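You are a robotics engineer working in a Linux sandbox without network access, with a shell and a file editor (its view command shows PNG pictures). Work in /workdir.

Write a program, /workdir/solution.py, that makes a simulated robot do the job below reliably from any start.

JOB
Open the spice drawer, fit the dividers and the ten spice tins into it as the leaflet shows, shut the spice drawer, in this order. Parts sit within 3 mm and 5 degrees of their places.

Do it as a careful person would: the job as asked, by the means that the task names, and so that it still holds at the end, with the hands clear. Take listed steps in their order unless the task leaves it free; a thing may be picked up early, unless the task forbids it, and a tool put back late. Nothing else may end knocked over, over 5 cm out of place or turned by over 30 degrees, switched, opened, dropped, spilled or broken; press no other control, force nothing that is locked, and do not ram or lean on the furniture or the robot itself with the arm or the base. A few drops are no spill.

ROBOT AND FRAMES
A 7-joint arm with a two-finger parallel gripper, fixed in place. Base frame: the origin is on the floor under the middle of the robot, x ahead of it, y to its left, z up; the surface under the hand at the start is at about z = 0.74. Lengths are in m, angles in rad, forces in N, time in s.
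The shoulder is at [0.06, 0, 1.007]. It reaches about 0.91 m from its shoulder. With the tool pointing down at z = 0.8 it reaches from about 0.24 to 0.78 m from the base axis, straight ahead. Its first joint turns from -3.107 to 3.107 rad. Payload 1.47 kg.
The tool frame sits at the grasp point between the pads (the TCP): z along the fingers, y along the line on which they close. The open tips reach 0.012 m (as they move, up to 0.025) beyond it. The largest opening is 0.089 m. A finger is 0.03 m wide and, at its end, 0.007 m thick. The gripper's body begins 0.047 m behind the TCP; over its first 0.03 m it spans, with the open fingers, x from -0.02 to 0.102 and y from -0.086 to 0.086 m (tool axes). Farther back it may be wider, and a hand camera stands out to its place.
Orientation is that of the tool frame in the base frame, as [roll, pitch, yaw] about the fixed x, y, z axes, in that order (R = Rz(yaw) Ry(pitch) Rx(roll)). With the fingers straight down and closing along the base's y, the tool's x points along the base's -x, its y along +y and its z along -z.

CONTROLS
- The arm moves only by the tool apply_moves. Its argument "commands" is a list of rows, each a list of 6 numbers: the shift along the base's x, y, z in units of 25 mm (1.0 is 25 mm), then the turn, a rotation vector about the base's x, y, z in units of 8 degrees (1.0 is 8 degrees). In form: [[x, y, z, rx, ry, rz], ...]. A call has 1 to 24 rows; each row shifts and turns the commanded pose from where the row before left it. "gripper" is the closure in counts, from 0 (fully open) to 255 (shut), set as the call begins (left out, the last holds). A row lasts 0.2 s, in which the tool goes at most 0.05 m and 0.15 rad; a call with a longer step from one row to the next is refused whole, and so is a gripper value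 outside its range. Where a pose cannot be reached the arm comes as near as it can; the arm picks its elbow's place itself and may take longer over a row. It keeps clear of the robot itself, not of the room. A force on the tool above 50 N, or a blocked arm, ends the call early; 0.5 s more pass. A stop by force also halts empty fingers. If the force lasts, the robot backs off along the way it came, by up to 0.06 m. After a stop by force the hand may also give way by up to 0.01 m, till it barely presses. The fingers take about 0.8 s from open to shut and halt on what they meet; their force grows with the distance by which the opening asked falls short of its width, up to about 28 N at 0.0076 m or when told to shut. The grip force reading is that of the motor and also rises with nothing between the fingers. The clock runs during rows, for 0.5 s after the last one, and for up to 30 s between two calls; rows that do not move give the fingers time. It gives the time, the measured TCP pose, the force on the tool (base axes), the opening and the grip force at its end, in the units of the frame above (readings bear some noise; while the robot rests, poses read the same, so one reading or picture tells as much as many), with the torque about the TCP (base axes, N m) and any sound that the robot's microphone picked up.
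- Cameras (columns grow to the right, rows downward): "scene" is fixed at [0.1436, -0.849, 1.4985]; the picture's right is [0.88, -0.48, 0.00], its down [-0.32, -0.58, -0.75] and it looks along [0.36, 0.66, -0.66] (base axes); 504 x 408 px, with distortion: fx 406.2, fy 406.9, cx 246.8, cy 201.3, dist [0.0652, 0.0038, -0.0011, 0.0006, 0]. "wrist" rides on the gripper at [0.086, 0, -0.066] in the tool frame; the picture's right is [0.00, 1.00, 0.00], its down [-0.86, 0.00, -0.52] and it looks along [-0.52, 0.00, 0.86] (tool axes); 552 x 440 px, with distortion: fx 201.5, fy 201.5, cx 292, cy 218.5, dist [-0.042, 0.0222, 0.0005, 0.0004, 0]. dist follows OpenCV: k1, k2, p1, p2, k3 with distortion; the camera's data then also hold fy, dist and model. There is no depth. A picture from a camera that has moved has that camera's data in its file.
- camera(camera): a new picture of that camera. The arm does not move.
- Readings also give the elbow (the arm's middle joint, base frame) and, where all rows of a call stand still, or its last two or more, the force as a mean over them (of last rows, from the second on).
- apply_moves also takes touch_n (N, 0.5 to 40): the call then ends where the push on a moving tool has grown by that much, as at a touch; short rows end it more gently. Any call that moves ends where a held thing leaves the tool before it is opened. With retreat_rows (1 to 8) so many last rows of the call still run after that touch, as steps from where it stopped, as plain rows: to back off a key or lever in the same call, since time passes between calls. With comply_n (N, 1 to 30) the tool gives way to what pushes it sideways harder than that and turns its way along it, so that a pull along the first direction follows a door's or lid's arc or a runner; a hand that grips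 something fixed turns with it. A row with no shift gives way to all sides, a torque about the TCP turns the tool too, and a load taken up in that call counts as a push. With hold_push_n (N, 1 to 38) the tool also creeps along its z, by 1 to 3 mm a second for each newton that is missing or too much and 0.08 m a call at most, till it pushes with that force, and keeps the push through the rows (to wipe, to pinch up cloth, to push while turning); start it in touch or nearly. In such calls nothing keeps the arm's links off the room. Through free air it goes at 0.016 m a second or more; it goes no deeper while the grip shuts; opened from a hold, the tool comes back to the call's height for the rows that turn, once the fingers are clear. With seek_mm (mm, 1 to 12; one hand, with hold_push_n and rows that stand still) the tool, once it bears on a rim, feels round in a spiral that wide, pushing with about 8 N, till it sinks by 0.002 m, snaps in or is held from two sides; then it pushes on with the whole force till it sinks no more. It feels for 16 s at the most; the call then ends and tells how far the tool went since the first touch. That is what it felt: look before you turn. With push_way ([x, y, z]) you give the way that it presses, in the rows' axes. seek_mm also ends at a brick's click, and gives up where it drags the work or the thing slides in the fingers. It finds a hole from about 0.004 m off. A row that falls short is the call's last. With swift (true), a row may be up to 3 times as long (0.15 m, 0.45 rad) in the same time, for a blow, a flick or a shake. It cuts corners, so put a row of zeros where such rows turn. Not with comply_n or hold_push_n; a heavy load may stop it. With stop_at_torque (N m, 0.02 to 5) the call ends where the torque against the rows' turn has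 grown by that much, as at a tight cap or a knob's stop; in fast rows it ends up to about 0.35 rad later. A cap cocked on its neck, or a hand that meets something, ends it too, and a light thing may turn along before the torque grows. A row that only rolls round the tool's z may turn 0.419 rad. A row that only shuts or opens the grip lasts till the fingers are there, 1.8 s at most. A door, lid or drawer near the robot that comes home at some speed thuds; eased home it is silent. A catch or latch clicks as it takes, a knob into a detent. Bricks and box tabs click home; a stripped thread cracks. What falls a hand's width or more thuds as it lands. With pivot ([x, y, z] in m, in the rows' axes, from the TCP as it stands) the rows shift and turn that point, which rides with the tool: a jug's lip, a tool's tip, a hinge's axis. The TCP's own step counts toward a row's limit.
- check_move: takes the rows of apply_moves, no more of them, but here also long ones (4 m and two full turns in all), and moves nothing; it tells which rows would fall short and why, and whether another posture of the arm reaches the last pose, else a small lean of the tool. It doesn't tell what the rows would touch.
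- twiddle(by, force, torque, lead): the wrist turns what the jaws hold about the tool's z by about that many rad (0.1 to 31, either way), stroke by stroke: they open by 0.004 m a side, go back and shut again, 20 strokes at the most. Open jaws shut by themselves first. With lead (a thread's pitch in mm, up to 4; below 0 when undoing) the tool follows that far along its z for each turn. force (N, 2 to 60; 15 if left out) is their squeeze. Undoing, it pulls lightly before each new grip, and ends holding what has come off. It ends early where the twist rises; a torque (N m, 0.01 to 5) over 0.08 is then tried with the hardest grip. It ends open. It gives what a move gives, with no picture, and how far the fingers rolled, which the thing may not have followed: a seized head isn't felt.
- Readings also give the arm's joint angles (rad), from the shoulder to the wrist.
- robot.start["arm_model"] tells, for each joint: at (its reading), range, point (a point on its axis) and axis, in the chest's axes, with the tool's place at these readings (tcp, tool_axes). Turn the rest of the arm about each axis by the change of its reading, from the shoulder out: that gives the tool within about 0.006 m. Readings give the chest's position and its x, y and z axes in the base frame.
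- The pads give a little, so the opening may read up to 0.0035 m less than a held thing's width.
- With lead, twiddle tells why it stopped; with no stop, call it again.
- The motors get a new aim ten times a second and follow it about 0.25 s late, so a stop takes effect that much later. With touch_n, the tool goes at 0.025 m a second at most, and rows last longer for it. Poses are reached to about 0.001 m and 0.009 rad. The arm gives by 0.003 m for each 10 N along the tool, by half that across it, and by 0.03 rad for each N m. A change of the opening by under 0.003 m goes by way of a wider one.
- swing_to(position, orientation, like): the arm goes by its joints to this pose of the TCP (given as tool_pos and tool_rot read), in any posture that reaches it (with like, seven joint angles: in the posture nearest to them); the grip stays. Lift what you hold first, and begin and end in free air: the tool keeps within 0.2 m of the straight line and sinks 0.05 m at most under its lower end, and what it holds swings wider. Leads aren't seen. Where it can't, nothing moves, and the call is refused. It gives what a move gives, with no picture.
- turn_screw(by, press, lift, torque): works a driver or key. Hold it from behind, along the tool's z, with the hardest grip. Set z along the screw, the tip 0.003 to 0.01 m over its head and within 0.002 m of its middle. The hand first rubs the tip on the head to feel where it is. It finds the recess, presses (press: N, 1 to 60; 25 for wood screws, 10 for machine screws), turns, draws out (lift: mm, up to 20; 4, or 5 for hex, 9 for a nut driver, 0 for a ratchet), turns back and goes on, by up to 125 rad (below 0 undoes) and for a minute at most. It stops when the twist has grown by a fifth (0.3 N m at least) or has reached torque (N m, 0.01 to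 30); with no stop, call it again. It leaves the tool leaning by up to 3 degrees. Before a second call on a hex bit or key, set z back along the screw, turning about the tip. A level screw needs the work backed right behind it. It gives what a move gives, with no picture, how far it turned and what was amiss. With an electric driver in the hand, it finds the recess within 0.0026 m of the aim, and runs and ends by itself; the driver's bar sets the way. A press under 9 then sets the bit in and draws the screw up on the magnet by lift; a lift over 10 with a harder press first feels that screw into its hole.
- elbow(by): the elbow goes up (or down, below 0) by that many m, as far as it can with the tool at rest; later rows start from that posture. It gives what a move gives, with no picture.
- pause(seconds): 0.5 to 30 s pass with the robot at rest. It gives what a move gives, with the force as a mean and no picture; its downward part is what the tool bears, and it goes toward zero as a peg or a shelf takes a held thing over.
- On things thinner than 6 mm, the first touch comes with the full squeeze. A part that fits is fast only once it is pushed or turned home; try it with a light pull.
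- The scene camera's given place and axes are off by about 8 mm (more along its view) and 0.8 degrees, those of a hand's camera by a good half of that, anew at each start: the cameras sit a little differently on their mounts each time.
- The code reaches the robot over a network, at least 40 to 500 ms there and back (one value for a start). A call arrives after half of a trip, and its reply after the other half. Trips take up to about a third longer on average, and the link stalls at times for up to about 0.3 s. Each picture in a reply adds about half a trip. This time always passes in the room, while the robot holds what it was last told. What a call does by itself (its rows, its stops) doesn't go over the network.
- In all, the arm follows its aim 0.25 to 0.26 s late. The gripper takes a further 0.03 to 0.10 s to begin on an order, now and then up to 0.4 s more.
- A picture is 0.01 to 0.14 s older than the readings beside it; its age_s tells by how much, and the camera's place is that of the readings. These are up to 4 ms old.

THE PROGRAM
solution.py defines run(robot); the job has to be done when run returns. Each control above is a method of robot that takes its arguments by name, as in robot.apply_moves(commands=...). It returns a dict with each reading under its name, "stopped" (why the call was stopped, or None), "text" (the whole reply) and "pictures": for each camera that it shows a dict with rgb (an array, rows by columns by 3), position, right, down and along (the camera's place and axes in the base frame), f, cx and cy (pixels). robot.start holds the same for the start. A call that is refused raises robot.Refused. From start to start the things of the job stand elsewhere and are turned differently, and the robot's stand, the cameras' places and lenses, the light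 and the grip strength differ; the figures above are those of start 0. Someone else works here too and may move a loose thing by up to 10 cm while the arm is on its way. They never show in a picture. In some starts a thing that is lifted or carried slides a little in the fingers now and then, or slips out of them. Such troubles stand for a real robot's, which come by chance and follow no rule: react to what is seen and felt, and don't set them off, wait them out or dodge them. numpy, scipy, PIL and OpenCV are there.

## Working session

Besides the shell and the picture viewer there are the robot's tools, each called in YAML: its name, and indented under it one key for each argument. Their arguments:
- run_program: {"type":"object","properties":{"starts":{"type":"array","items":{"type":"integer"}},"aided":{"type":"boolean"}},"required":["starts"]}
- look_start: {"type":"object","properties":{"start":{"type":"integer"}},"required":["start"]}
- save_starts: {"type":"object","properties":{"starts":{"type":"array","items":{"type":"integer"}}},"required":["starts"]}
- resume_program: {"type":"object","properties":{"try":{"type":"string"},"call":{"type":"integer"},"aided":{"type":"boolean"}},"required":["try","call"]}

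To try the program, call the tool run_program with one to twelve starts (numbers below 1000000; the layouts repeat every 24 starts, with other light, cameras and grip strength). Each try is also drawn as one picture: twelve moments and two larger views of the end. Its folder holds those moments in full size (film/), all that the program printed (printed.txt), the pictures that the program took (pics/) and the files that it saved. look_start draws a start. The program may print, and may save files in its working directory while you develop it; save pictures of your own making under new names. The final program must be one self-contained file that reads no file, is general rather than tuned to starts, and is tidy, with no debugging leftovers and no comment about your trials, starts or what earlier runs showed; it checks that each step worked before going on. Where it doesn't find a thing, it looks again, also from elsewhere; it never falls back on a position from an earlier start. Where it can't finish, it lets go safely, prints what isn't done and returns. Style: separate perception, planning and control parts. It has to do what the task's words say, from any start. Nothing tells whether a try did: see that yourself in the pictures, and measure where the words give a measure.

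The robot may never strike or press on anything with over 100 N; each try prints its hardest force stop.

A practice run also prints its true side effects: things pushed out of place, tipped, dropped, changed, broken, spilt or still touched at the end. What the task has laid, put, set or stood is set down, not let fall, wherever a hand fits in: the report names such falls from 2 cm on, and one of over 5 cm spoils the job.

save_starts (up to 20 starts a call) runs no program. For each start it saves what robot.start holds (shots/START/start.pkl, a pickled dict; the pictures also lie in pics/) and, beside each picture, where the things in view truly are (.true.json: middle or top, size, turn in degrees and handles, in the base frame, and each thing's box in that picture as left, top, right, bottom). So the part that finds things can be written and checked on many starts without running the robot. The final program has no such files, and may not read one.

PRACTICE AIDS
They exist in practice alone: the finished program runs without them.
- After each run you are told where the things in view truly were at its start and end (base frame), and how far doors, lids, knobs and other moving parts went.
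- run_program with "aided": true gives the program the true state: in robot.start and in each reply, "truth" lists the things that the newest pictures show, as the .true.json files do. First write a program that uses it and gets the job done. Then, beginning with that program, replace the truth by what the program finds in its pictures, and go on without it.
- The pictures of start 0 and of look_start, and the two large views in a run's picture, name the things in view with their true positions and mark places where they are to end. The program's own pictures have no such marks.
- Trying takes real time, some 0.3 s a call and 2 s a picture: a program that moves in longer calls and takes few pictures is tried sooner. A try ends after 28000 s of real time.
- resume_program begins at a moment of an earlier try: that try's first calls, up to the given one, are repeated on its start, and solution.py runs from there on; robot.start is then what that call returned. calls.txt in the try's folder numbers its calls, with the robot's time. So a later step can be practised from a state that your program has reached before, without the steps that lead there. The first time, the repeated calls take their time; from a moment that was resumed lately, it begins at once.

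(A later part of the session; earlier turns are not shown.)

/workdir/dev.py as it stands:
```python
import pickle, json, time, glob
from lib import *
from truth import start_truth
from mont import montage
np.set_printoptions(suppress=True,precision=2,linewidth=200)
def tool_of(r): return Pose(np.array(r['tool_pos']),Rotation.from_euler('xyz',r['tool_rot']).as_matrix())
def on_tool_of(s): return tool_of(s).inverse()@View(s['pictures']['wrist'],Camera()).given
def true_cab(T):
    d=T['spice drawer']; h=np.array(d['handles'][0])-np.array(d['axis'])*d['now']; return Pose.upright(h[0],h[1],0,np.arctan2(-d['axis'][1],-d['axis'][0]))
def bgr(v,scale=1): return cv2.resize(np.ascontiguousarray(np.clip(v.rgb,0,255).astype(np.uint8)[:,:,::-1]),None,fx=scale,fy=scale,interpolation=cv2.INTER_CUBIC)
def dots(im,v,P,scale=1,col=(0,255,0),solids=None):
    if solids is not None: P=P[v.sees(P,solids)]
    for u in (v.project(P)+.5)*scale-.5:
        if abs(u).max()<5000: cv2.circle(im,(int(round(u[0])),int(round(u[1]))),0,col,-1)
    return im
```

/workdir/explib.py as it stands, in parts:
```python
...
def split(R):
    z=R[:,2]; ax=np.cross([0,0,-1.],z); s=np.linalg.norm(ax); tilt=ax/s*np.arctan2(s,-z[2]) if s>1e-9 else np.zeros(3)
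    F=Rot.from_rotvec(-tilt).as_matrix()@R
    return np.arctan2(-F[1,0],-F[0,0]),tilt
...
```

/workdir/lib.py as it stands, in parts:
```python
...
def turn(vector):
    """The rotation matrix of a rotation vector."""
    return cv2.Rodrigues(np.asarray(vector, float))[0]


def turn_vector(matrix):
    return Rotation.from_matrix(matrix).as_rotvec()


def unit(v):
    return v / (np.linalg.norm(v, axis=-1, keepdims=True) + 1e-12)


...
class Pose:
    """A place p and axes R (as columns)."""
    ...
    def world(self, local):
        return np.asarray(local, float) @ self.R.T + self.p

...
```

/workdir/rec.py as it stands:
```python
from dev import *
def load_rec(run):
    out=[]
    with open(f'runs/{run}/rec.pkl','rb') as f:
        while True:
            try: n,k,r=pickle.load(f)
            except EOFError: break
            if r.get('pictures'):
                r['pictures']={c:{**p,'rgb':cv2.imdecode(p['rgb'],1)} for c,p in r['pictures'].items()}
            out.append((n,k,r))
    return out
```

```bash
cd /workdir; ls -la --time-style=full-iso runs/010_start22 runs/010_start46 | grep -E 'dev.txt|solution|state'; for r in 22 46; do echo == $r; sed -n '/> open_drawer/,$p' runs/010_start$r/dev.txt | cut -c1-220; done
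```

```text
-rw-r--r--  1 agent agent   13122 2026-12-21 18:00:44.147646186 +0000 dev.txt
-rw-r--r--  1 agent agent   86966 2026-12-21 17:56:48.865696240 +0000 solution.py
-rw-r--r--  1 agent agent    2674 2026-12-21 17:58:40.702631923 +0000 state_35.txt
-rw-r--r--  1 agent agent    2693 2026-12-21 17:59:24.243402115 +0000 state_51.txt
-rw-r--r--  1 agent agent    2679 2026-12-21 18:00:27.226488083 +0000 state_75.txt
-rw-r--r--  1 agent agent   11937 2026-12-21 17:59:56.915644558 +0000 dev.txt
-rw-r--r--  1 agent agent   86966 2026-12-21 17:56:48.682554251 +0000 solution.py
-rw-r--r--  1 agent agent    2666 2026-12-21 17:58:29.837478818 +0000 state_33.txt
-rw-r--r--  1 agent agent    2639 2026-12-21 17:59:07.999579915 +0000 state_51.txt
== 22
> open_drawer  #35
  > slide_drawer 0.1750 #35
    #37 t83 to [553.3  80.3 895.2] err [-0.5  0.5 -0.5] [0.1 0.1 0.1] F[-0.2, 0.1, 1.0] T[-0.03, 0.01, -0.04] w35.9 q3 -0.08 q7 -1.19 
    > take P[553.3  80.3 805.2]y90.4 0.0140 0.0360 0.0020 #37
      #38 t84 to [553.3  80.3 835.2] err [ 0.9  2.6 -1.1] [-0.   0.1  0.1] F[0.2, 0.5, 0.3] T[0.01, 0.02, -0.01] w35.9 q3 -0.13 q7 -1.02 
      #39 t85 to [553.3  80.3 835.2] err [-0.3  0.3 -0.4] [0.1 0.1 0.1] F[-0.1, 0.0, 0.5] T[0.01, 0.0, -0.03] w35.9 q3 -0.13 q7 -1.03 
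      #40 t86 to [553.3  80.3 805.2] err [-0.7 -1.6  1.1] [-0.   0.1  0.1] F[0.2, 0.0, 0.6] T[0.0, -0.01, 0.0] w35.9 q3 -0.22 q7 -0.95 
    < take True
    #42 t95 to [386.   78.3 805.7] err [-1.1  0.9  1. ] [-0.1  0.1 -0.3] F[1.5, 2.8, -8.4] T[-0.15, 0.08, -0.3] w14.9 q3 -1.11 q7 -0.03 spice drawer in tool [ 0.5 74.5 64.4] tilt None 
    #43 t98 to [374.   78.2 805.7] err [4.1 1.  0.9] [ 0.1 -0.2 -0.3] F[0.6, -0.6, 4.4] T[-0.08, 0.11, -0.07] w14.9 q3 -1.10 q7 -0.02 spice drawer in tool [ 0.5 74.2 64.5] tilt None STOP row 13: the force on the tool cha
    #45 t101 to [378.1  78.3 895.7] err [ 1.1  0.4 -2.6] [ 0.2 -0.1 -0.3] F[-0.3, 0.2, -1.5] T[-0.01, -0.03, -0.01] w36.5 q3 -0.79 q7 -0.48 
  > look_from -0.0700 -0.0300 0.9400 -1.5708 #45
    #46 t103 to [487.   49.8 940. ] err [ 2.2 -0.2 -0.2] [0.3 0.  0. ] F[0.45, -0.04, -0.06] T[0.02, 0.01, -0.02] w88.9 q3 -1.32 q7 -1.04 
  > look_from -0.0900 0.0000 0.9300 3.1416 #47
    #48 t107 to [466.8  79.6 930. ] err [-1.2  0.2  1.1] [ 0.   0.  -0.2] F[0.6, 0.4, -0.3] T[0.01, 0.0, 0.0] w88.9 q3 -0.99 q7 0.40 
  > look_from -0.0700 0.0300 0.9400 1.5708 #49
    #50 t111 to [486.6 109.8 940. ] err [-0.8  1.8  0.3] [-0.1  0.1 -0.1] F[0.22, -0.26, -0.32] T[0.03, 0.03, 0.06] w88.9 q3 -0.79 q7 1.88 
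  = calibrate P[556.5  79.4   0. ]y0.1 slide 175.8 sup 0.87 cam [-0.6  0.6  6.  -4.2  5.1  2.2] true [([[0.381, 0.08, 0.798]], 0.175)] (1.6s)
> fit_dividers  #51
  > fit_divider 0 #51
    > take_divider 4 #51
      #52 t117 to [482.7 527.1 856.7] err [-2.3  0.2  3.2] [-0.  -0.2  0. ] F[0.4, -0.1, -1.9] T[0.0, -0.02, 0.01] w28.0 q3 -0.36 q7 0.82 
      > spot_rack . P[478.1 443.2   0. ]y-3.1 #53
        = locate_rack P[478.7 442.9   0. ]y-3.5 0.60 (0.9s)
      < spot_rack True
      = fit_standing_divider moved [0.4 0.4 0. ] -0.1 sup 0.95 err[ 0.1 -0.9  0. ] (0.1s)
      > take P[484.1 527.1 796.7]y-3.6 0.0060 0.0280 #53
        #54 t119 to [484.1 527.1 826.7] err [ 1.  -0.9  4.6] [ 0.2 -0.2 -0. ] F[0.2, 0.9, 2.4] T[-0.04, 0.06, -0.01] w28.0 q3 -0.35 q7 0.81 
        #55 t121 to [484.1 527.1 796.7] err [ 0.8 -0.9  1.1] [-0.1 -0.1 -0. ] F[-0.3, -1.1, -0.7] T[-0.02, 0.0, -0.01] w28.0 q3 -0.34 q7 0.81 
      < take True
    < take_divider P[-0.5 -0.4 30.2]y180.0
    #57 t123 to [484.4 526.8 822. ] err [ 1.6 -0.7 -1.9] [-0.1 -0.1 -0. ] F[-0.2, 0.4, 0.1] T[0.0, 0.02, -0.04] w6.5 q3 -0.34 q7 0.81 long divider in tool [-0.1  0.1 30.1] tilt 0 
    > insert_divider 0 P[-0.5 -0.4 30.2]y180.0 #57
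      #58 t128 to [504.9  78.8 900.2] err [-1.   1.6  0. ] [ 0.  -0.1 -0. ] F[0.3, -0.7, -0.6] T[0.01, 0.0, -0.01] w6.5 q3 -0.83 q7 1.73 long divider in tool [-0.7 -0.1 30.2] tilt 0 
      > see_held_divider P[-0.5 -0.4 30.2]y180.0 0.3130 #58
        = fit_held moved [0.5 0.5 0.5] [-0.  -0.1  0.1] sup 1.00 err[-0.2 -0.9  0.2] (0.1s)
        > check_slide . [<<run_path>.Box object at 0x7f25da329a90>] #59
          = measure_slide 175.85 sup 0.90 n 268 true [0.175] (0.1s)
          = measure_slide 168.25 sup 0.43 n 265 true [0.175] (0.1s)
          = measure_slide 163.64 sup 0.35 n 263 true [0.175] (0.1s)
      < see_held_divider P[-1.1  0.2 29.7]y179.9
      #60 t130 to [505.3  78.3 869.2] err [ 1.  -0.5 -0.9] [ 0.  -0.1  0.2] F[0.3, -0.1, -0.1] T[-0.02, 0.01, -0.03] w6.5 q3 -0.92 q7 1.64 long divider in tool [-0.3  0.3 30.3] tilt 0 
      #61 t134 to [505.3  78.3 849.2] err [0.5 0.6 8.7] [ 0.  -0.1  0.2] F[0.0, 0.0, -0.1] T[-0.02, -0.01, 0.01] w6.5 q3 -0.90 q7 1.62 long divider in tool [-0.2 -0.2 29.9] tilt 0 STOP row 13: the force on the tool chang
      > ease_in P[-1.1  0.2 29.7]y179.9 #61
        #62 t135 to [505.5  78.3 857.2] err [ 1.2 -0.1  0.5] [ 0.  -0.1  0.1] F[0.13, -0.05, -0.34] T[0.02, -0.03, 0.01] w6.5 q3 -0.90 q7 1.61 long divider in tool [-0.9 -0.3 29.7] tilt 0 
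        #63 t136 to [505.8  78.3 855.8] err [0.6 0.2 0.9] [-0.3 -0.1  0.2] F[0.0, -0.36, 0.57] T[-0.23, 0.02, 0.0] w6.5 q3 -0.90 q7 1.62 long divider in tool [-0.8  0.4 29.7] tilt 1 
        #64 t137 to [506.   78.8 856.4] err [ 0.2  1.4 -0.1] [ 0.1 -0.1  0.1] F[0.06, -0.08, -0.44] T[0.01, 0.02, -0.04] w6.5 q3 -0.90 q7 1.62 long divider in tool [ 0.1  0.2 30.3] tilt 0 
        #65 t138 to [506.   79.2 854.9] err [1.3 0.1 0.6] [ 0.1 -0.1  0.1] F[0.13, 0.01, -0.44] T[-0.01, -0.02, 0.05] w6.5 q3 -0.90 q7 1.61 long divider in tool [-0.8  0.3 30.5] tilt 0 
        #66 t140 to [506.4  79.2 853.6] err [-0.   0.8  0.5] [ 0.1 -0.1  0.1] F[-0.03, 0.2, -0.66] T[0.02, 0.01, 0.01] w6.5 q3 -0.90 q7 1.61 long divider in tool [-0.1  0.4 30.1] tilt 0 
        #67 t141 to [506.4  79.4 852.2] err [-0.6  0.  -0.1] [ 0.1 -0.1  0.1] F[0.09, 0.24, -0.49] T[0.02, -0.02, 0.0] w6.5 q3 -0.90 q7 1.61 long divider in tool [-0.7 -0.2 30.1] tilt 0 
        #68 t142 to [506.4  79.4 850.7] err [-0.6  0.1  0. ] [ 0.1 -0.1  0.1] F[0.31, -0.05, -0.9] T[0.02, -0.02, -0.01] w6.5 q3 -0.89 q7 1.60 long divider in tool [-0.6 -0.2 30.7] tilt 0 
        #69 t144 to [506.4  79.4 849.2] err [0.6 0.1 0.2] [ 0.1 -0.1  0.1] F[-0.48, 0.06, -0.19] T[-0.08, 0.06, 0.0] w6.5 q3 -0.89 q7 1.60 long divider in tool [-0.6  0.  30.4] tilt 0 
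      < ease_in True
      #70 t147 to [506.4  79.5 807.7] err [ 0.7 -0.5  4.5] [ 0.4 -0.2 -0.1] F[1.7, 0.4, 1.0] T[0.25, -0.06, 0.08] w6.5 q3 -0.81 q7 1.50 long divider in tool [-0.9  0.2 30.2] tilt 0 STOP row 14: the force on the tool chan
    < insert_divider True
    > press_home  #70
      #72 t149 to [506.5  79.4 841.3] err [ 1.9 -0.8 -0.9] [-0.   0.2 -0. ] F[0.2, -0.7, 0.0] T[0.0, 0.0, 0.0] w18.4 q3 -0.86 q7 1.57 
      #74 t153 to [507.4  79.  820.3] err [-1.1  0.3  5.8] [ 0.1 -0.  -0. ] F[-0.6, -0.5, 0.4] T[0.01, -0.02, -0.03] w0.0 q3 -0.84 q7 1.54 STOP row 7: the force on the tool changed by
      #75 t154 to [507.1  79.1 866.1] err [-2.6 -0.4  0.5] [-0.1 -0.  -0.1] F[-0.4, 0.8, 0.0] T[-0.01, -0.01, 0.01] w0.0 q3 -0.89 q7 1.65 
    < press_home True
  > fit_divider 1 #75
    > take_divider 3 #75
      #76 t157 to [450.3 486.7 856.7] err [-0.1  1.6 -0.8] [-0.2 -0.2 -0.2] F[-0.4, -0.1, 0.1] T[-0.02, 0.04, 0.02] w27.8 q3 -0.34 q7 0.83 
      > spot_rack . P[478.7 442.9   0. ]y-3.5 #77
        = locate_rack P[478.9 442.2   0. ]y-3.5 0.61 (0.8s)
      < spot_rack True
      = fit_standing_divider moved [-0.   0.5  0. ] -0.0 sup 0.97 err[-0.5 -0.4  0. ] (0.1s)
      > take P[450.6 486.5 796.7]y-3.5 0.0060 0.0280 #77
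        #78 t160 to [450.6 486.5 826.7] err [ 1.   2.6 -0.8] [-0.2 -0.2 -0.1] F[-0.5, -0.5, 0.8] T[0.01, 0.0, -0.03] w27.8 q3 -0.35 q7 0.81 
        #79 t162 to [450.6 486.5 826.7] err [ 0.7  0.9 -2.3] [-0.2 -0.2 -0.1] F[0.6, -0.4, -0.5] T[0.03, 0.02, -0.03] w27.8 q3 -0.35 q7 0.81 
        #80 t164 to [450.6 486.5 796.7] err [-0.7 -2.2 -0.1] [ 0.  -0.   0.2] F[0.2, -0.6, -0.9] T[0.05, 0.04, -0.02] w27.8 q3 -0.34 q7 0.79 
        #81 t164 to [450.6 486.5 796.7] err [-0.3 -0.2  0.9] [ 0.  -0.   0.2] F[0.6, 0.3, -0.4] T[0.01, -0.01, 0.01] w27.8 q3 -0.34 q7 0.79 
      < take True
    < take_divider P[31.2 -0.  29.6]y-180.0
    #83 t167 to [450.5 486.5 821.9] err [ 0.3 -0.7  0.4] [ 0.1 -0.1  0.2] F[0.0, -0.2, -0.3] T[-0.03, 0.01, 0.0] w0.0 q3 -0.34 q7 0.80 
> withdraw  #83
  #84 t168 to [ 450.8  485.8 1030. ] err [   1.1    1.5 -204.8] [ 0.3 -0.1  0. ] F[1.2, 1.6, 2.8] T[-0.08, 0.07, -0.02] w0.0 q3 -0.34 q7 0.80 STOP row 1: the held thing left the tool; th
== 46
> open_drawer  #33
  > slide_drawer 0.1750 #33
    #35 t77 to [552.4  80.8 895.2] err [ 2.4 -1.4 -1.5] [-0.   0.1 -0.1] F[-0.1, 0.4, -1.1] T[0.0, 0.0, 0.01] w36.4 q3 -0.08 q7 -1.18 
    > take P[552.4  80.8 805.2]y90.2 0.0140 0.0360 0.0020 #35
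      #36 t78 to [552.4  80.8 835.2] err [-0.7 -1.1 -1. ] [ 0.1  0.1 -0.1] F[0.6, -0.7, 0.9] T[0.05, 0.03, 0.03] w36.4 q3 -0.14 q7 -1.01 
      #37 t80 to [552.4  80.8 805.2] err [-2.9 -1.  -0.8] [ 0.1  0.1 -0.1] F[-0.3, -0.4, 0.1] T[-0.02, 0.0, -0.01] w36.4 q3 -0.25 q7 -0.90 
      #38 t81 to [552.4  80.8 805.2] err [-0.5  1.2  0.2] [ 0.1  0.1 -0.1] F[-0.3, -0.2, 0.1] T[0.02, 0.01, 0.01] w36.4 q3 -0.24 q7 -0.91 
    < take True
    #40 t87 to [385.3  80.4 805.3] err [55.8  1.7  0.7] [-0.  -0.3 -0.2] F[0.3, 1.4, 4.9] T[-0.16, -0.02, -0.11] w14.8 q3 -1.67 q7 -0.07 spice drawer in tool [-2.2 74.2 64.2] tilt None STOP row 4: the force on the tool c
    #41 t90 to [385.3  80.4 805.3] err [-2.9  1.5  0.7] [ 0.2 -0.  -0.1] F[1.9, 4.2, -10.5] T[0.07, -0.11, 0.03] w14.8 q3 -2.21 q7 0.06 spice drawer in tool [-2.3 74.3 63.7] tilt None 
    #42 t92 to [373.3  80.4 805.3] err [9.2 1.5 0.7] [ 0.2 -0.  -0.1] F[-0.1, -0.2, 0.7] T[0.34, 0.05, 0.19] w14.8 q3 -2.21 q7 0.06 spice drawer in tool [-2.3 74.2 63.7] tilt None STOP row 4: the force on the tool change
    #44 t94 to [382.5  80.9 895.5] err [-0.   1.6  1.9] [ 0.3 -0.1  0.1] F[0.2, 0.1, 0.3] T[0.01, -0.03, 0.01] w36.3 q3 -2.15 q7 0.71 
  > look_from -0.0700 -0.0300 0.9400 -1.5708 #44
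    #45 t96 to [486.   50.6 940. ] err [-0.   1.3  2. ] [ 0.1 -0.2  0.2] F[0.3, 0.23, 0.14] T[-0.02, -0.02, 0.01] w88.9 q3 -1.41 q7 0.99 
  > look_from -0.0900 0.0000 0.9300 3.1416 #46
    #47 t100 to [465.9  80.5 930. ] err [-0.4 -1.6 -1.2] [-0.2  0.1 -0.1] F[1.1, -0.3, 0.3] T[0.02, 0.01, 0.0] w88.9 q3 -1.58 q7 2.49 
  > look_from -0.0700 0.0300 0.9400 1.5708 #48
    #49 t102 to [485.8 110.6 940. ] err [-12.4 -19.   -1.5] [-0.  -0.2 52.7] F[-0.2, 0.0, 0.2] T[0.03, -0.02, 0.01] w88.9 q3 -1.75 q7 3.06 
    #50 t103 to [485.8 110.6 940. ] err [-13.2 -18.9  -1.8] [-0.  -0.2 52.3] F[0.0, 0.2, 0.5] T[-0.03, 0.01, 0.03] w88.9 q3 -1.75 q7 3.06 
  = calibrate P[556.   80.8   0. ]y0.3 slide 171.2 sup 0.85 cam [ 0.5  1.6 -5.8  6.6 -3.3 -6.2] true [([[0.385, 0.08, 0.798]], 0.1706)] (1.3s)
> fit_dividers  #51
  > fit_divider 0 #51
    > take_divider 4 #51
      #52 t106 to [483.2 527.9 856.7] err [ -11.3 -427.2   80.1] [  0.2  -0.2 -32.9] F[0.8, 0.5, -0.3] T[-0.01, -0.01, 0.02] w28.5 q3 -1.74 q7 3.06 
      #53 t107 to [483.2 527.9 856.7] err [ -12.  -417.3   78. ] [  0.4  -0.6 -31.8] F[0.1, 0.5, 0.5] T[0.01, 0.0, 0.03] w28.5 q3 -1.74 q7 3.07 
      > spot_rack . P[478.2 444.1   0. ]y-3.4 #54
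        = locate_rack P[477.9 445.6   0. ]y-3.5 0.55 (0.9s)
      < spot_rack True
      = fit_standing_divider moved [0.7 4.5 0. ] 0.6 sup 0.62 err[0.  5.9 0. ] (0.1s)
    > take_divider 4 #54
      #55 t109 to [483.1 529.5 856.7] err [ -12.  -414.6   77.2] [  0.4  -0.6 -31.2] F[-0.1, -0.5, 0.6] T[-0.01, 0.01, -0.02] w28.5 q3 -1.75 q7 3.06 
      #56 t110 to [483.1 529.5 856.7] err [ -13.  -404.    74.6] [  0.7  -0.8 -29.6] F[-0.1, -0.2, -0.3] T[-0.04, 0.0, 0.0] w28.5 q3 -1.74 q7 3.06 
      > spot_rack . P[477.9 445.6   0. ]y-3.5 #57
        = locate_rack P[477.7 445.9   0. ]y-3.5 0.53 (0.9s)
      < spot_rack True
      = fit_standing_divider moved [1.2 2.2 0. ] 1.9 sup 0.63 err[0.2 3.9 0. ] (0.1s)
    > take_divider 4 #57
      #58 t112 to [482.9 529.8 856.7] err [ -13.2 -395.6   73.2] [  1.   -1.3 -28.6] F[0.1, 0.8, -1.0] T[0.01, -0.01, -0.02] w28.5 q3 -1.74 q7 3.06 
      #59 t112 to [482.9 529.8 856.7] err [ -13.5 -386.8   70.3] [  1.   -1.3 -27.6] F[-0.1, -0.7, -0.7] T[0.01, 0.01, 0.02] w28.5 q3 -1.75 q7 3.06 
      > spot_rack . P[477.7 445.9   0. ]y-3.5 #60
        = locate_rack P[477.6 445.4   0. ]y-3.5 0.53 (0.9s)
      < spot_rack True
      = fit_standing_divider moved [ 0.3 -0.   0. ] 0.2 sup 0.67 err[-1.   1.2  0. ] (0.1s)
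    > take_divider 4 #60
      #61 t114 to [482.7 529.2 856.7] err [ -15.2 -377.    70.2] [  1.4  -1.7 -26.6] F[0.1, -0.1, -0.6] T[-0.01, 0.0, -0.01] w28.5 q3 -1.75 q7 3.06 
      #62 t115 to [482.7 529.2 856.7] err [ -16.3 -368.2   67.6] [  1.3  -1.5 -25.4] F[0.6, -0.4, 0.2] T[0.02, 0.01, 0.05] w28.5 q3 -1.74 q7 3.07 
      > spot_rack . P[477.6 445.4   0. ]y-3.5 #63
        = locate_rack P[477.8 446.1   0. ]y-3.5 0.53 (0.9s)
      < spot_rack True
      = fit_standing_divider moved [0.5 0.3 0. ] 0.2 sup 0.67 err[-0.5  2.3  0. ] (0.1s)
    > take_divider 4 #63
      #64 t117 to [482.9 530.  856.7] err [ -16.6 -364.3   67.1] [  1.6  -1.8 -24.5] F[-0.7, 0.0, 0.9] T[0.0, 0.06, 0.03] w28.5 q3 -1.74 q7 3.06 
      #65 t118 to [482.9 530.  856.7] err [ -16.4 -359.9   65.6] [  1.6  -1.8 -24.1] F[0.0, -0.5, -0.4] T[-0.02, -0.03, 0.0] w28.5 q3 -1.75 q7 3.06 
      > spot_rack . P[477.8 446.1   0. ]y-3.5 #66
        = locate_rack P[477.8 445.5   0. ]y-3.5 0.52 (0.9s)
      < spot_rack True
      = fit_standing_divider moved [0.4 0.2 0. ] 0.1 sup 0.67 err[-0.7  1.6  0. ] (0.1s)
    > take_divider 4 #66
      #67 t120 to [482.9 529.4 856.7] err [ -18.2 -351.    64.7] [  1.9  -2.2 -22.9] F[0.0, -0.4, 0.0] T[0.03, 0.0, 0.0] w28.5 q3 -1.74 q7 3.06 
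      #68 t121 to [482.9 529.4 856.7] err [ -18.  -346.1   63. ] [  1.9  -2.2 -22.4] F[-0.5, -0.6, -1.2] T[-0.02, 0.01, 0.0] w28.5 q3 -1.74 q7 3.07 
      > spot_rack . P[477.8 445.5   0. ]y-3.5 #69
        = locate_rack P[477.6 445.4   0. ]y-3.5 0.52 (0.8s)
      < spot_rack True
      = fit_standing_divider moved [0.3 0.2 0. ] 0.2 sup 0.67 err[-0.9  1.3  0. ] (0.1s)
    > take_divider 4 #69
      #70 t123 to [482.8 529.2 856.7] err [ -18.6 -341.8   62.5] [  1.9  -2.  -21.8] F[0.7, 0.8, 0.1] T[0.0, -0.02, 0.0] w28.5 q3 -1.74 q7 3.07 
      #71 t124 to [482.8 529.2 856.7] err [ -18.4 -337.2   61. ] [  2.1  -2.4 -21. ] F[0.5, -0.2, 0.2] T[0.0, 0.0, 0.01] w28.5 q3 -1.74 q7 3.06 
      > spot_rack . P[477.6 445.4   0. ]y-3.5 #72
        = locate_rack P[477.7 445.5   0. ]y-3.5 0.50 (0.9s)
      < spot_rack True
      = fit_standing_divider moved [0.4 0.3 0. ] 0.1 sup 0.66 err[-0.7  1.6  0. ] (0.1s)
    > take_divider 4 #72
      #73 t126 to [482.9 529.3 856.7] err [ -18.6 -334.6   60.8] [  2.1  -2.3 -20.6] F[0.0, -0.4, -0.5] T[-0.01, 0.01, 0.0] w28.5 q3 -1.74 q7 3.06 
      #74 t127 to [482.9 529.3 856.7] err [ -19.4 -326.    58. ] [  2.4  -2.6 -19.7] F[0.2, 0.1, -0.4] T[-0.03, -0.02, -0.05] w28.5 q3 -1.74 q7 3.07 
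      > spot_rack . P[477.7 445.5   0. ]y-3.5 #75
        = locate_rack P[477.6 445.6   0. ]y-3.5 0.50 (0.9s)
      < spot_rack True
      = fit_standing_divider moved [0.3 0.4 0. ] 0.1 sup 0.67 err[-0.9  1.8  0. ] (0.1s)
> withdraw  #75
  #76 t129 to [ 463.5  203.3 1030. ] err [  -0.6   -1.5 -105.9] [0.5 0.1 0.2] F[0.9, -0.6, 0.7] T[0.0, -0.03, 0.01] w28.5 q3 -1.75 q7 3.06 
```

```bash
cd /workdir && python - <<'E'
from rec import *
R=load_rec('010_start46')
print(R[0][2]['arm_model'])
for i in range(33,54):
    r=R[i][2]
    if 'joint angles' in r: print(i,R[i][0],len(R[i][1].get('commands',[])),r['time'],np.array(r['tool_pos']),np.array(r['joint angles']),np.array(r['elbow']), r['text'].split('\n')[-1][:200] if 'chest axes' not in r['text'].split('\n')[-1] else '')
R=load_rec('010_start22')
for i in list(range(36,52))+[82,83,84]:
    r=R[i][2]
    if 'joint angles' in r: print(i,R[i][0],len(R[i][1].get('commands',[])),r['time'],np.array(r['tool_pos']),np.array(r['joint angles']),np.array(r['elbow']), r['text'].split('\n')[-1][:200] if 'chest axes' not in r['text'].split('\n')[-1] else '')
E
```

```text
{'at': [1.38597, -0.75067, -0.72047, 1.96158, -0.47682, 1.76767, -2.4274], 'range': [[-3.05433, 3.05433], [-2.02458, 2.05949], [-3.05433, 3.05433], [-0.05236, 3.15905], [-3.05433, 3.05433], [-1.65806, 3.10669], [-3.05433, 3.05433]], 'point': [[0.06, 0.0, 0.0], [0.06, 0.0, 0.0], [0.0233, -0.1964, 0.2143], [0.0626, -0.1744, 0.2412], [0.3294, 0.01, 0.3757], [0.3294, 0.01, 0.3757], [0.3869, 0.0598, 0.2786]], 'axis': [[0.0, 0.0, 1.0], [-0.983, 0.1838, 0.0], [-0.1254, -0.6704, 0.7313], [-0.6501, 0.6124, 0.4499], [0.7407, 0.6427, 0.1955], [-0.6553, 0.7553, -0.0002], [0.0001, -0.0002, -1.0]], 'slides': [False, False, False, False, False, False, False], 'tcp': [0.3869, 0.0598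, 0.1288], 'tool_axes': [[-1.0, -0.0004, -0.0001], [-0.0004, 1.0, -0.0002], [0.0001, -0.0002, -1.0]]}
34 apply_moves 24 75.3 [0.56 0.05 1.  ] [ 0.23 -0.19 -0.1   2.3  -0.11  0.62 -1.13] [ 0.05 -0.01  1.31] 
35 apply_moves 6 77.1 [0.55 0.08 0.89] [ 0.24 -0.01 -0.08  2.46 -0.26  0.25 -1.18] [0.11 0.01 1.3 ] 
36 apply_moves 2 78.1 [0.55 0.08 0.83] [ 0.26  0.15 -0.14  2.49 -0.45  0.07 -1.01] [0.16 0.02 1.29] 
37 apply_moves 1 79.9 [0.55 0.08 0.8 ] [ 0.34  0.24 -0.25  2.48 -0.56 -0.02 -0.9 ] [0.18 0.02 1.28] 
38 apply_moves 1 80.7 [0.55 0.08 0.81] [ 0.34  0.24 -0.24  2.48 -0.55 -0.02 -0.91] [0.18 0.03 1.28] 
39 apply_moves 1 81.8 [0.55 0.08 0.81] [ 0.34  0.24 -0.24  2.48 -0.55 -0.02 -0.9 ] [0.18 0.03 1.28] 
40 apply_moves 5 87.4 [0.44 0.08 0.81] [ 1.68  0.09 -1.67  2.7  -1.45 -0.08 -0.07] [0.11 0.03 1.3 ] stopped in row 4: the force on the tool changed by as much as was asked; the commanded pose now lies on the row's line, as far along as the tool got
41 apply_moves 2 90.3 [0.38 0.08 0.81] [ 2.23  0.29 -2.21  2.87 -1.53 -0.22  0.06] [0.06 0.07 1.3 ] 
42 apply_moves 12 91.7 [0.38 0.08 0.81] [ 2.23  0.29 -2.21  2.87 -1.53 -0.22  0.06] [0.06 0.07 1.3 ] stopped in row 4: the force on the tool changed by as much as was asked; the commanded pose now lies on the row's line, as far along as the tool got
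43 apply_moves 1 92.7 [0.38 0.08 0.81] [ 2.23  0.3  -2.21  2.87 -1.53 -0.22  0.06] [0.06 0.07 1.3 ] 
44 apply_moves 2 94.1 [0.38 0.08 0.9 ] [ 2.03  0.74 -2.15  2.62 -2.08 -0.76  0.71] [0.02 0.18 1.24] 
45 apply_moves 8 96.3 [0.49 0.05 0.94] [ 0.96  0.81 -1.41  1.68 -2.32 -1.38  0.99] [0.23 0.15 1.2 ] 
47 apply_moves 14 99.9 [0.47 0.08 0.93] [ 1.11  0.96 -1.58  1.8  -2.17 -1.44  2.49] [0.22 0.19 1.18] 
49 apply_moves 16 102.3 [0.47 0.09 0.94] [ 1.09  1.19 -1.75  1.77 -1.98 -1.65  3.06] [0.23 0.21 1.13] 
50 apply_moves 7 103.1 [0.47 0.09 0.94] [ 1.09  1.19 -1.75  1.77 -1.98 -1.65  3.06] [0.23 0.21 1.13] 
52 apply_moves 13 106.0 [0.47 0.1  0.94] [ 1.11  1.19 -1.74  1.77 -1.98 -1.65  3.06] [0.23 0.22 1.13] 
53 apply_moves 10 106.8 [0.47 0.11 0.93] [ 1.14  1.19 -1.74  1.78 -1.97 -1.64  3.07] [0.22 0.22 1.13] 
36 apply_moves 24 80.9 [0.56 0.05 1.  ] [ 0.23 -0.18 -0.1   2.29 -0.1   0.62 -1.15] [ 0.06 -0.01  1.31] 
37 apply_moves 6 82.7 [0.55 0.08 0.89] [ 0.23 -0.01 -0.08  2.46 -0.26  0.26 -1.19] [0.11 0.01 1.3 ] 
38 apply_moves 2 83.8 [0.55 0.08 0.83] [ 0.26  0.15 -0.13  2.48 -0.44  0.07 -1.02] [0.16 0.02 1.29] 
39 apply_moves 1 84.6 [0.55 0.08 0.83] [ 0.25  0.15 -0.13  2.48 -0.43  0.07 -1.03] [0.15 0.02 1.29] 
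40 apply_moves 1 86.5 [0.55 0.08 0.81] [ 0.32  0.24 -0.22  2.48 -0.52 -0.02 -0.95] [0.17 0.03 1.28] 
41 apply_moves 1 87.7 [0.55 0.08 0.81] [ 0.32  0.24 -0.22  2.48 -0.52 -0.02 -0.94] [0.17 0.03 1.28] 
42 apply_moves 5 95.1 [0.38 0.08 0.81] [ 1.12 -0.4  -1.11  2.88 -1.65  0.34 -0.03] [ 0.07 -0.1   1.29] 
43 apply_moves 13 98.3 [0.38 0.08 0.81] [ 1.11 -0.44 -1.1   2.9  -1.67  0.37 -0.02] [ 0.06 -0.11  1.28] stopped in row 13: the force on the tool changed by as much as was asked; the commanded pose now lies on the row's line, as far along as the tool got
44 apply_moves 1 99.9 [0.38 0.08 0.81] [ 1.11 -0.44 -1.1   2.9  -1.67  0.37 -0.02] [ 0.06 -0.11  1.28] 
45 apply_moves 2 101.0 [0.38 0.08 0.89] [ 0.98 -0.88 -0.79  2.93 -1.16  0.76 -0.48] [-0.02 -0.19  1.23] 
46 apply_moves 8 103.3 [0.49 0.05 0.94] [ 1.58 -0.5  -1.32  2.2  -0.54  1.13 -1.04] [ 0.11 -0.13  1.27] 
48 apply_moves 14 107.0 [0.47 0.08 0.93] [ 1.24 -0.27 -0.99  2.3  -0.27  1.01  0.4 ] [ 0.08 -0.06  1.3 ] 
50 apply_moves 16 111.2 [0.49 0.11 0.94] [ 1.07 -0.09 -0.79  2.19 -0.08  1.02  1.88] [ 0.09 -0.01  1.3 ] 
82 apply_moves 1 165.7 [0.45 0.49 0.8 ] [ 1.15  0.74 -0.34  1.52  0.28  0.93  0.79] [0.17 0.21 1.19] 
83 apply_moves 3 166.9 [0.45 0.49 0.82] [ 1.16  0.7  -0.34  1.51  0.27  0.97  0.8 ] [0.17 0.2  1.2 ] 
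84 apply_moves 5 167.8 [0.45 0.49 0.83] [ 1.15  0.7  -0.34  1.51  0.26  0.97  0.8 ] [0.17 0.2  1.2 ] stopped in row 1: the held thing left the tool; the commanded pose is now the measured one
```

```bash
cd /workdir && cat > kin.py <<'E'
from rec import *
class Kin:
    def __init__(s, start):
        m=start['arm_model']; s.at=np.array(m['at']); s.pt=np.array(m['point'])+np.array([0,0,1.007]); s.ax=np.array(m['axis']); s.ax=unit(s.ax)
        s.tcp=np.array(m['tcp'])+np.array([0,0,1.007]); s.R=Rotation.from_matrix(np.array(m['tool_axes']).T).as_matrix(); s.range=np.array(m['range'])
    def fk(s,q):
        T=Pose(np.zeros(3),np.eye(3)); P=[];A=[]
        for i in range(7):
            P.append(T.world(s.pt[i])); A.append(T.R@s.ax[i])
            R=turn(s.ax[i]*(q[i]-s.at[i])); T=T@Pose(s.pt[i]-R@s.pt[i],R)
        tool=T@Pose(s.tcp,s.R); P=np.array(P);A=np.array(A)
        J=np.vstack([np.cross(A,tool.p-P).T,A.T])
        return tool,J,P
    def ik(s,goal,q,W=np.ones(7),n=30):
        q=np.array(q,float)
        for _ in range(n):
            t,J,_=s.fk(q); e=np.r_[goal.p-t.p,turn_vector(goal.R@t.R.T)]
            if np.linalg.norm(e)<1e-5: break
            e*=min(1,0.1/np.linalg.norm(e))
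            Jw=J*W; q+=W*(Jw.T@np.linalg.solve(Jw@Jw.T+1e-6*np.eye(6),e))
        return q
E
cat > t24.py <<'E'
from kin import *
import sys
for run in sys.argv[1:]:
  R=load_rec(run); K=Kin(R[0][2]); prev=R[0][2]
  for i,(n,k,r) in enumerate(R[1:],1):
    if 'joint angles' not in r: continue
    if n=='apply_moves' and not r['stopped']:
        q=np.array(prev['joint angles']); t=K.fk(q)[0]
        for c in k['commands']:
            c=np.array(c); t=Pose(t.p+c[:3]*.025,turn(c[3:]*np.radians(8))@t.R); q=K.ik(t,q)
        qa=np.array(r['joint angles']); J=K.fk(qa)[1]; nv=np.linalg.svd(J)[2][-1]; nv*=np.sign(nv[2])
        if len(k['commands'])>1 or abs(nv@(qa-q))>.02: print(i,len(k['commands']),f"{r['time']-prev['time']:.1f}",qa,'null',nv,f'drift {nv@(qa-q):.2f}')
    prev=r
E
python t24.py 009_start46 | head -90
```

```text
3 18 4.4 [ 0.05  0.01 -0.13  1.88  0.    1.26  1.49] null [-0.7  -0.    0.71 -0.   -0.01  0.    0.01] drift 0.02
5 14 3.6 [ 0.17  0.12  0.04  1.8  -0.01  1.22  0.21] null [-0.68  0.    0.72 -0.   -0.09  0.    0.07] drift 0.01
7 16 4.0 [ 0.24  0.22  0.26  1.63 -0.06  1.31 -1.07] null [-0.65  0.04  0.73 -0.   -0.17  0.01  0.12] drift 0.01
9 5 2.9 [ 0.43  0.44  0.32  1.38 -0.14  1.35 -0.82] null [-0.54  0.08  0.74 -0.01 -0.33  0.03  0.2 ] drift -0.00
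11 14 8.8 [ 0.05 -0.23 -0.    2.19  0.    1.18  0.04] null [-0.72  0.    0.66 -0.    0.17  0.   -0.14] drift 0.01
13 9 2.6 [-0.3   0.2  -0.34  1.71  0.07  1.24 -0.01] null [-0.65 -0.05  0.73  0.   -0.16 -0.01  0.11] drift 0.01
15 9 2.6 [-0.2   0.55 -0.39  1.23  0.2   1.4   1.  ] null [-0.48 -0.11  0.74  0.01 -0.4  -0.05  0.22] drift 0.01
17 16 7.2 [ 0.1  -0.33 -0.27  2.7  -0.13  0.76  0.09] null [-0.64  0.05  0.66  0.01  0.31 -0.03 -0.24] drift -0.01
23 7 2.1 [-0.02 -0.17 -0.39  2.68 -0.11  0.62  0.07] null [-0.67  0.05  0.69  0.    0.22 -0.01 -0.16] drift 0.01
27 2 1.0 [-0.03 -0.27 -0.37  2.65 -0.14  0.75  0.11] null [-0.65  0.07  0.67  0.01  0.28 -0.03 -0.21] drift 0.01
28 11 2.9 [ 0.17 -0.23 -0.11  2.19 -0.03  1.18  0.08] null [-0.72  0.02  0.66  0.    0.16 -0.   -0.14] drift 0.03
30 9 2.6 [-0.19  0.2  -0.46  1.72  0.09  1.24 -0.02] null [-0.65 -0.06  0.73  0.   -0.17 -0.01  0.12] drift 0.02
32 9 2.6 [-0.14  0.59 -0.5   1.19  0.27  1.43  0.96] null [-0.45 -0.14  0.73  0.02 -0.43 -0.08  0.22] drift 0.01
34 24 8.7 [ 0.23 -0.19 -0.11  2.29 -0.12  0.62 -1.12] null [-0.69  0.01  0.67  0.    0.22 -0.01 -0.16] drift 0.03
35 6 1.8 [ 0.24 -0.   -0.08  2.45 -0.27  0.26 -1.17] null [-0.71  0.    0.71  0.    0.01 -0.   -0.  ] drift -0.00
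36 2 1.0 [ 0.26  0.15 -0.14  2.48 -0.46  0.07 -0.99] null [-0.62 -0.    0.56 -0.04 -0.44  0.04  0.34] drift 0.00
37 1 1.8 [ 0.35  0.24 -0.26  2.48 -0.56 -0.02 -0.89] null [-0.4  -0.01  0.31 -0.07 -0.67  0.06  0.54] drift -0.03
43 2 1.2 [ 1.15 -0.7  -0.97  2.75 -1.19  0.68 -0.47] null [-0.49  0.43  0.39  0.05  0.4  -0.46 -0.23] drift 0.08
45 2 1.1 [ 1.27 -0.38 -1.21  2.74 -1.42  0.36 -0.24] null [-0.5   0.46  0.46  0.03  0.31 -0.46 -0.13] drift -0.01
50 2 2.7 [ 1.16 -0.41 -1.13  2.88 -1.69  0.36  0.01] null [-0.52  0.46  0.52 -0.03  0.07 -0.47  0.11] drift 0.10
53 2 1.0 [ 0.99 -0.87 -0.8   2.93 -1.17  0.76 -0.46] null [-0.51  0.36  0.43  0.05  0.39 -0.47 -0.24] drift -0.12
54 9 2.4 [ 1.55 -0.52 -1.28  2.2  -0.54  1.16 -1.03] null [-0.36  0.55  0.15  0.06  0.54 -0.28 -0.42] drift -0.03
56 14 3.6 [ 1.26 -0.26 -1.01  2.3  -0.26  1.    0.41] null [-0.64  0.26  0.57  0.02  0.34 -0.08 -0.27] drift -0.01
58 16 4.0 [ 1.03 -0.09 -0.76  2.19 -0.08  1.01  1.88] null [-0.71  0.06  0.69  0.    0.1  -0.01 -0.08] drift 0.11
60 14 5.4 [ 1.09  0.88 -0.35  1.1   0.29  1.21  0.82] null [-0.37 -0.11  0.68  0.03 -0.56 -0.09  0.25] drift -0.05
69 3 1.2 [ 1.09  0.92 -0.33  1.13  0.29  1.13  0.82] null [-0.38 -0.11  0.66  0.03 -0.58 -0.09  0.26] drift 0.00
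70 19 4.5 [ 0.99  0.05 -0.82  2.22  0.05  0.89  1.7 ] null [-0.7  -0.04  0.71  0.   -0.07 -0.    0.05] drift 0.09
72 1 2.4 [ 1.08  0.15 -0.91  2.26  0.16  0.8   1.64] null [-0.66 -0.13  0.68  0.01 -0.23 -0.03  0.17] drift -0.14
89 11 2.8 [ 1.06  0.18 -0.89  2.27  0.18  0.78  1.62] null [-0.65 -0.14  0.67  0.01 -0.26 -0.03  0.19] drift 0.00
93 2 1.0 [ 1.07  0.09 -0.9   2.23  0.08  0.85  1.7 ] null [-0.69 -0.08  0.7   0.   -0.13 -0.01  0.1 ] drift 0.04
95 13 4.3 [ 1.17  0.66 -0.37  1.48  0.25  1.05  0.8 ] null [-0.48 -0.12  0.66  0.02 -0.48 -0.08  0.27] drift -0.01
100 3 1.2 [ 1.16  0.7  -0.34  1.51  0.26  0.98  0.8 ] null [-0.48 -0.12  0.64  0.02 -0.51 -0.08  0.29] drift 0.00
101 15 3.6 [ 0.97  0.02 -0.56  2.24  0.01  0.89  0.4 ] null [-0.71 -0.01  0.71  0.   -0.02 -0.    0.02] drift 0.05
131 5 1.6 [ 0.93  0.02 -0.52  2.23  0.01  0.89  0.4 ] null [-0.7  -0.01  0.71  0.   -0.03 -0.    0.02] drift 0.02
146 11 2.8 [ 0.89  0.14 -0.5   2.24  0.1   0.81  0.32] null [-0.69 -0.05  0.7   0.   -0.15 -0.01  0.11] drift 0.00
150 2 1.0 [ 0.88  0.09 -0.49  2.21  0.07  0.87  0.35] null [-0.7  -0.03  0.71  0.   -0.1  -0.    0.07] drift 0.02
152 8 2.9 [ 1.1   0.53 -0.29  1.67  0.18  0.97  0.81] null [-0.55 -0.09  0.67  0.01 -0.42 -0.05  0.26] drift -0.00
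158 3 1.2 [ 1.08  0.58 -0.27  1.69  0.19  0.9   0.8 ] null [-0.53 -0.08  0.64  0.02 -0.46 -0.05  0.29] drift 0.01
159 16 3.8 [ 0.75 -0.03 -0.49  2.29 -0.02  0.88  0.28] null [-0.71  0.01  0.7   0.    0.03 -0.   -0.03] drift 0.10
161 2 2.5 [ 0.74  0.05 -0.48  2.31  0.04  0.8   0.22] null [-0.7  -0.02  0.71  0.   -0.06 -0.    0.05] drift 0.01
178 11 2.8 [ 0.73  0.07 -0.47  2.32  0.06  0.77  0.21] null [-0.7  -0.03  0.71  0.   -0.08 -0.    0.06] drift 0.00
182 2 1.0 [ 0.72  0.01 -0.46  2.3   0.01  0.85  0.25] null [-0.71 -0.    0.71 -0.   -0.01 -0.    0.01] drift 0.03
184 9 2.8 [ 1.01  0.42 -0.23  1.82  0.12  0.91  0.79] null [-0.6  -0.06  0.68  0.01 -0.36 -0.03  0.24] drift -0.02
191 3 1.2 [ 0.99  0.47 -0.21  1.86  0.13  0.82  0.78] null [-0.58 -0.06  0.65  0.01 -0.41 -0.03  0.27] drift 0.00
192 16 3.9 [ 0.6  -0.07 -0.48  2.34 -0.05  0.87  0.15] null [-0.71  0.03  0.7   0.    0.08 -0.   -0.06] drift 0.09
195 11 2.8 [ 0.59  0.04 -0.48  2.36  0.03  0.77  0.09] null [-0.7  -0.02  0.71  0.   -0.05 -0.    0.04] drift 0.00
199 2 1.0 [ 0.65 -0.02 -0.55  2.33 -0.01  0.85  0.11] null [-0.71  0.01  0.71 -0.    0.02 -0.   -0.01] drift 0.03
201 4 1.9 [ 0.63 -0.2  -0.48  2.04 -0.09  1.3   0.18] null [-0.73  0.07  0.65  0.    0.15 -0.01 -0.13] drift 0.04
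```

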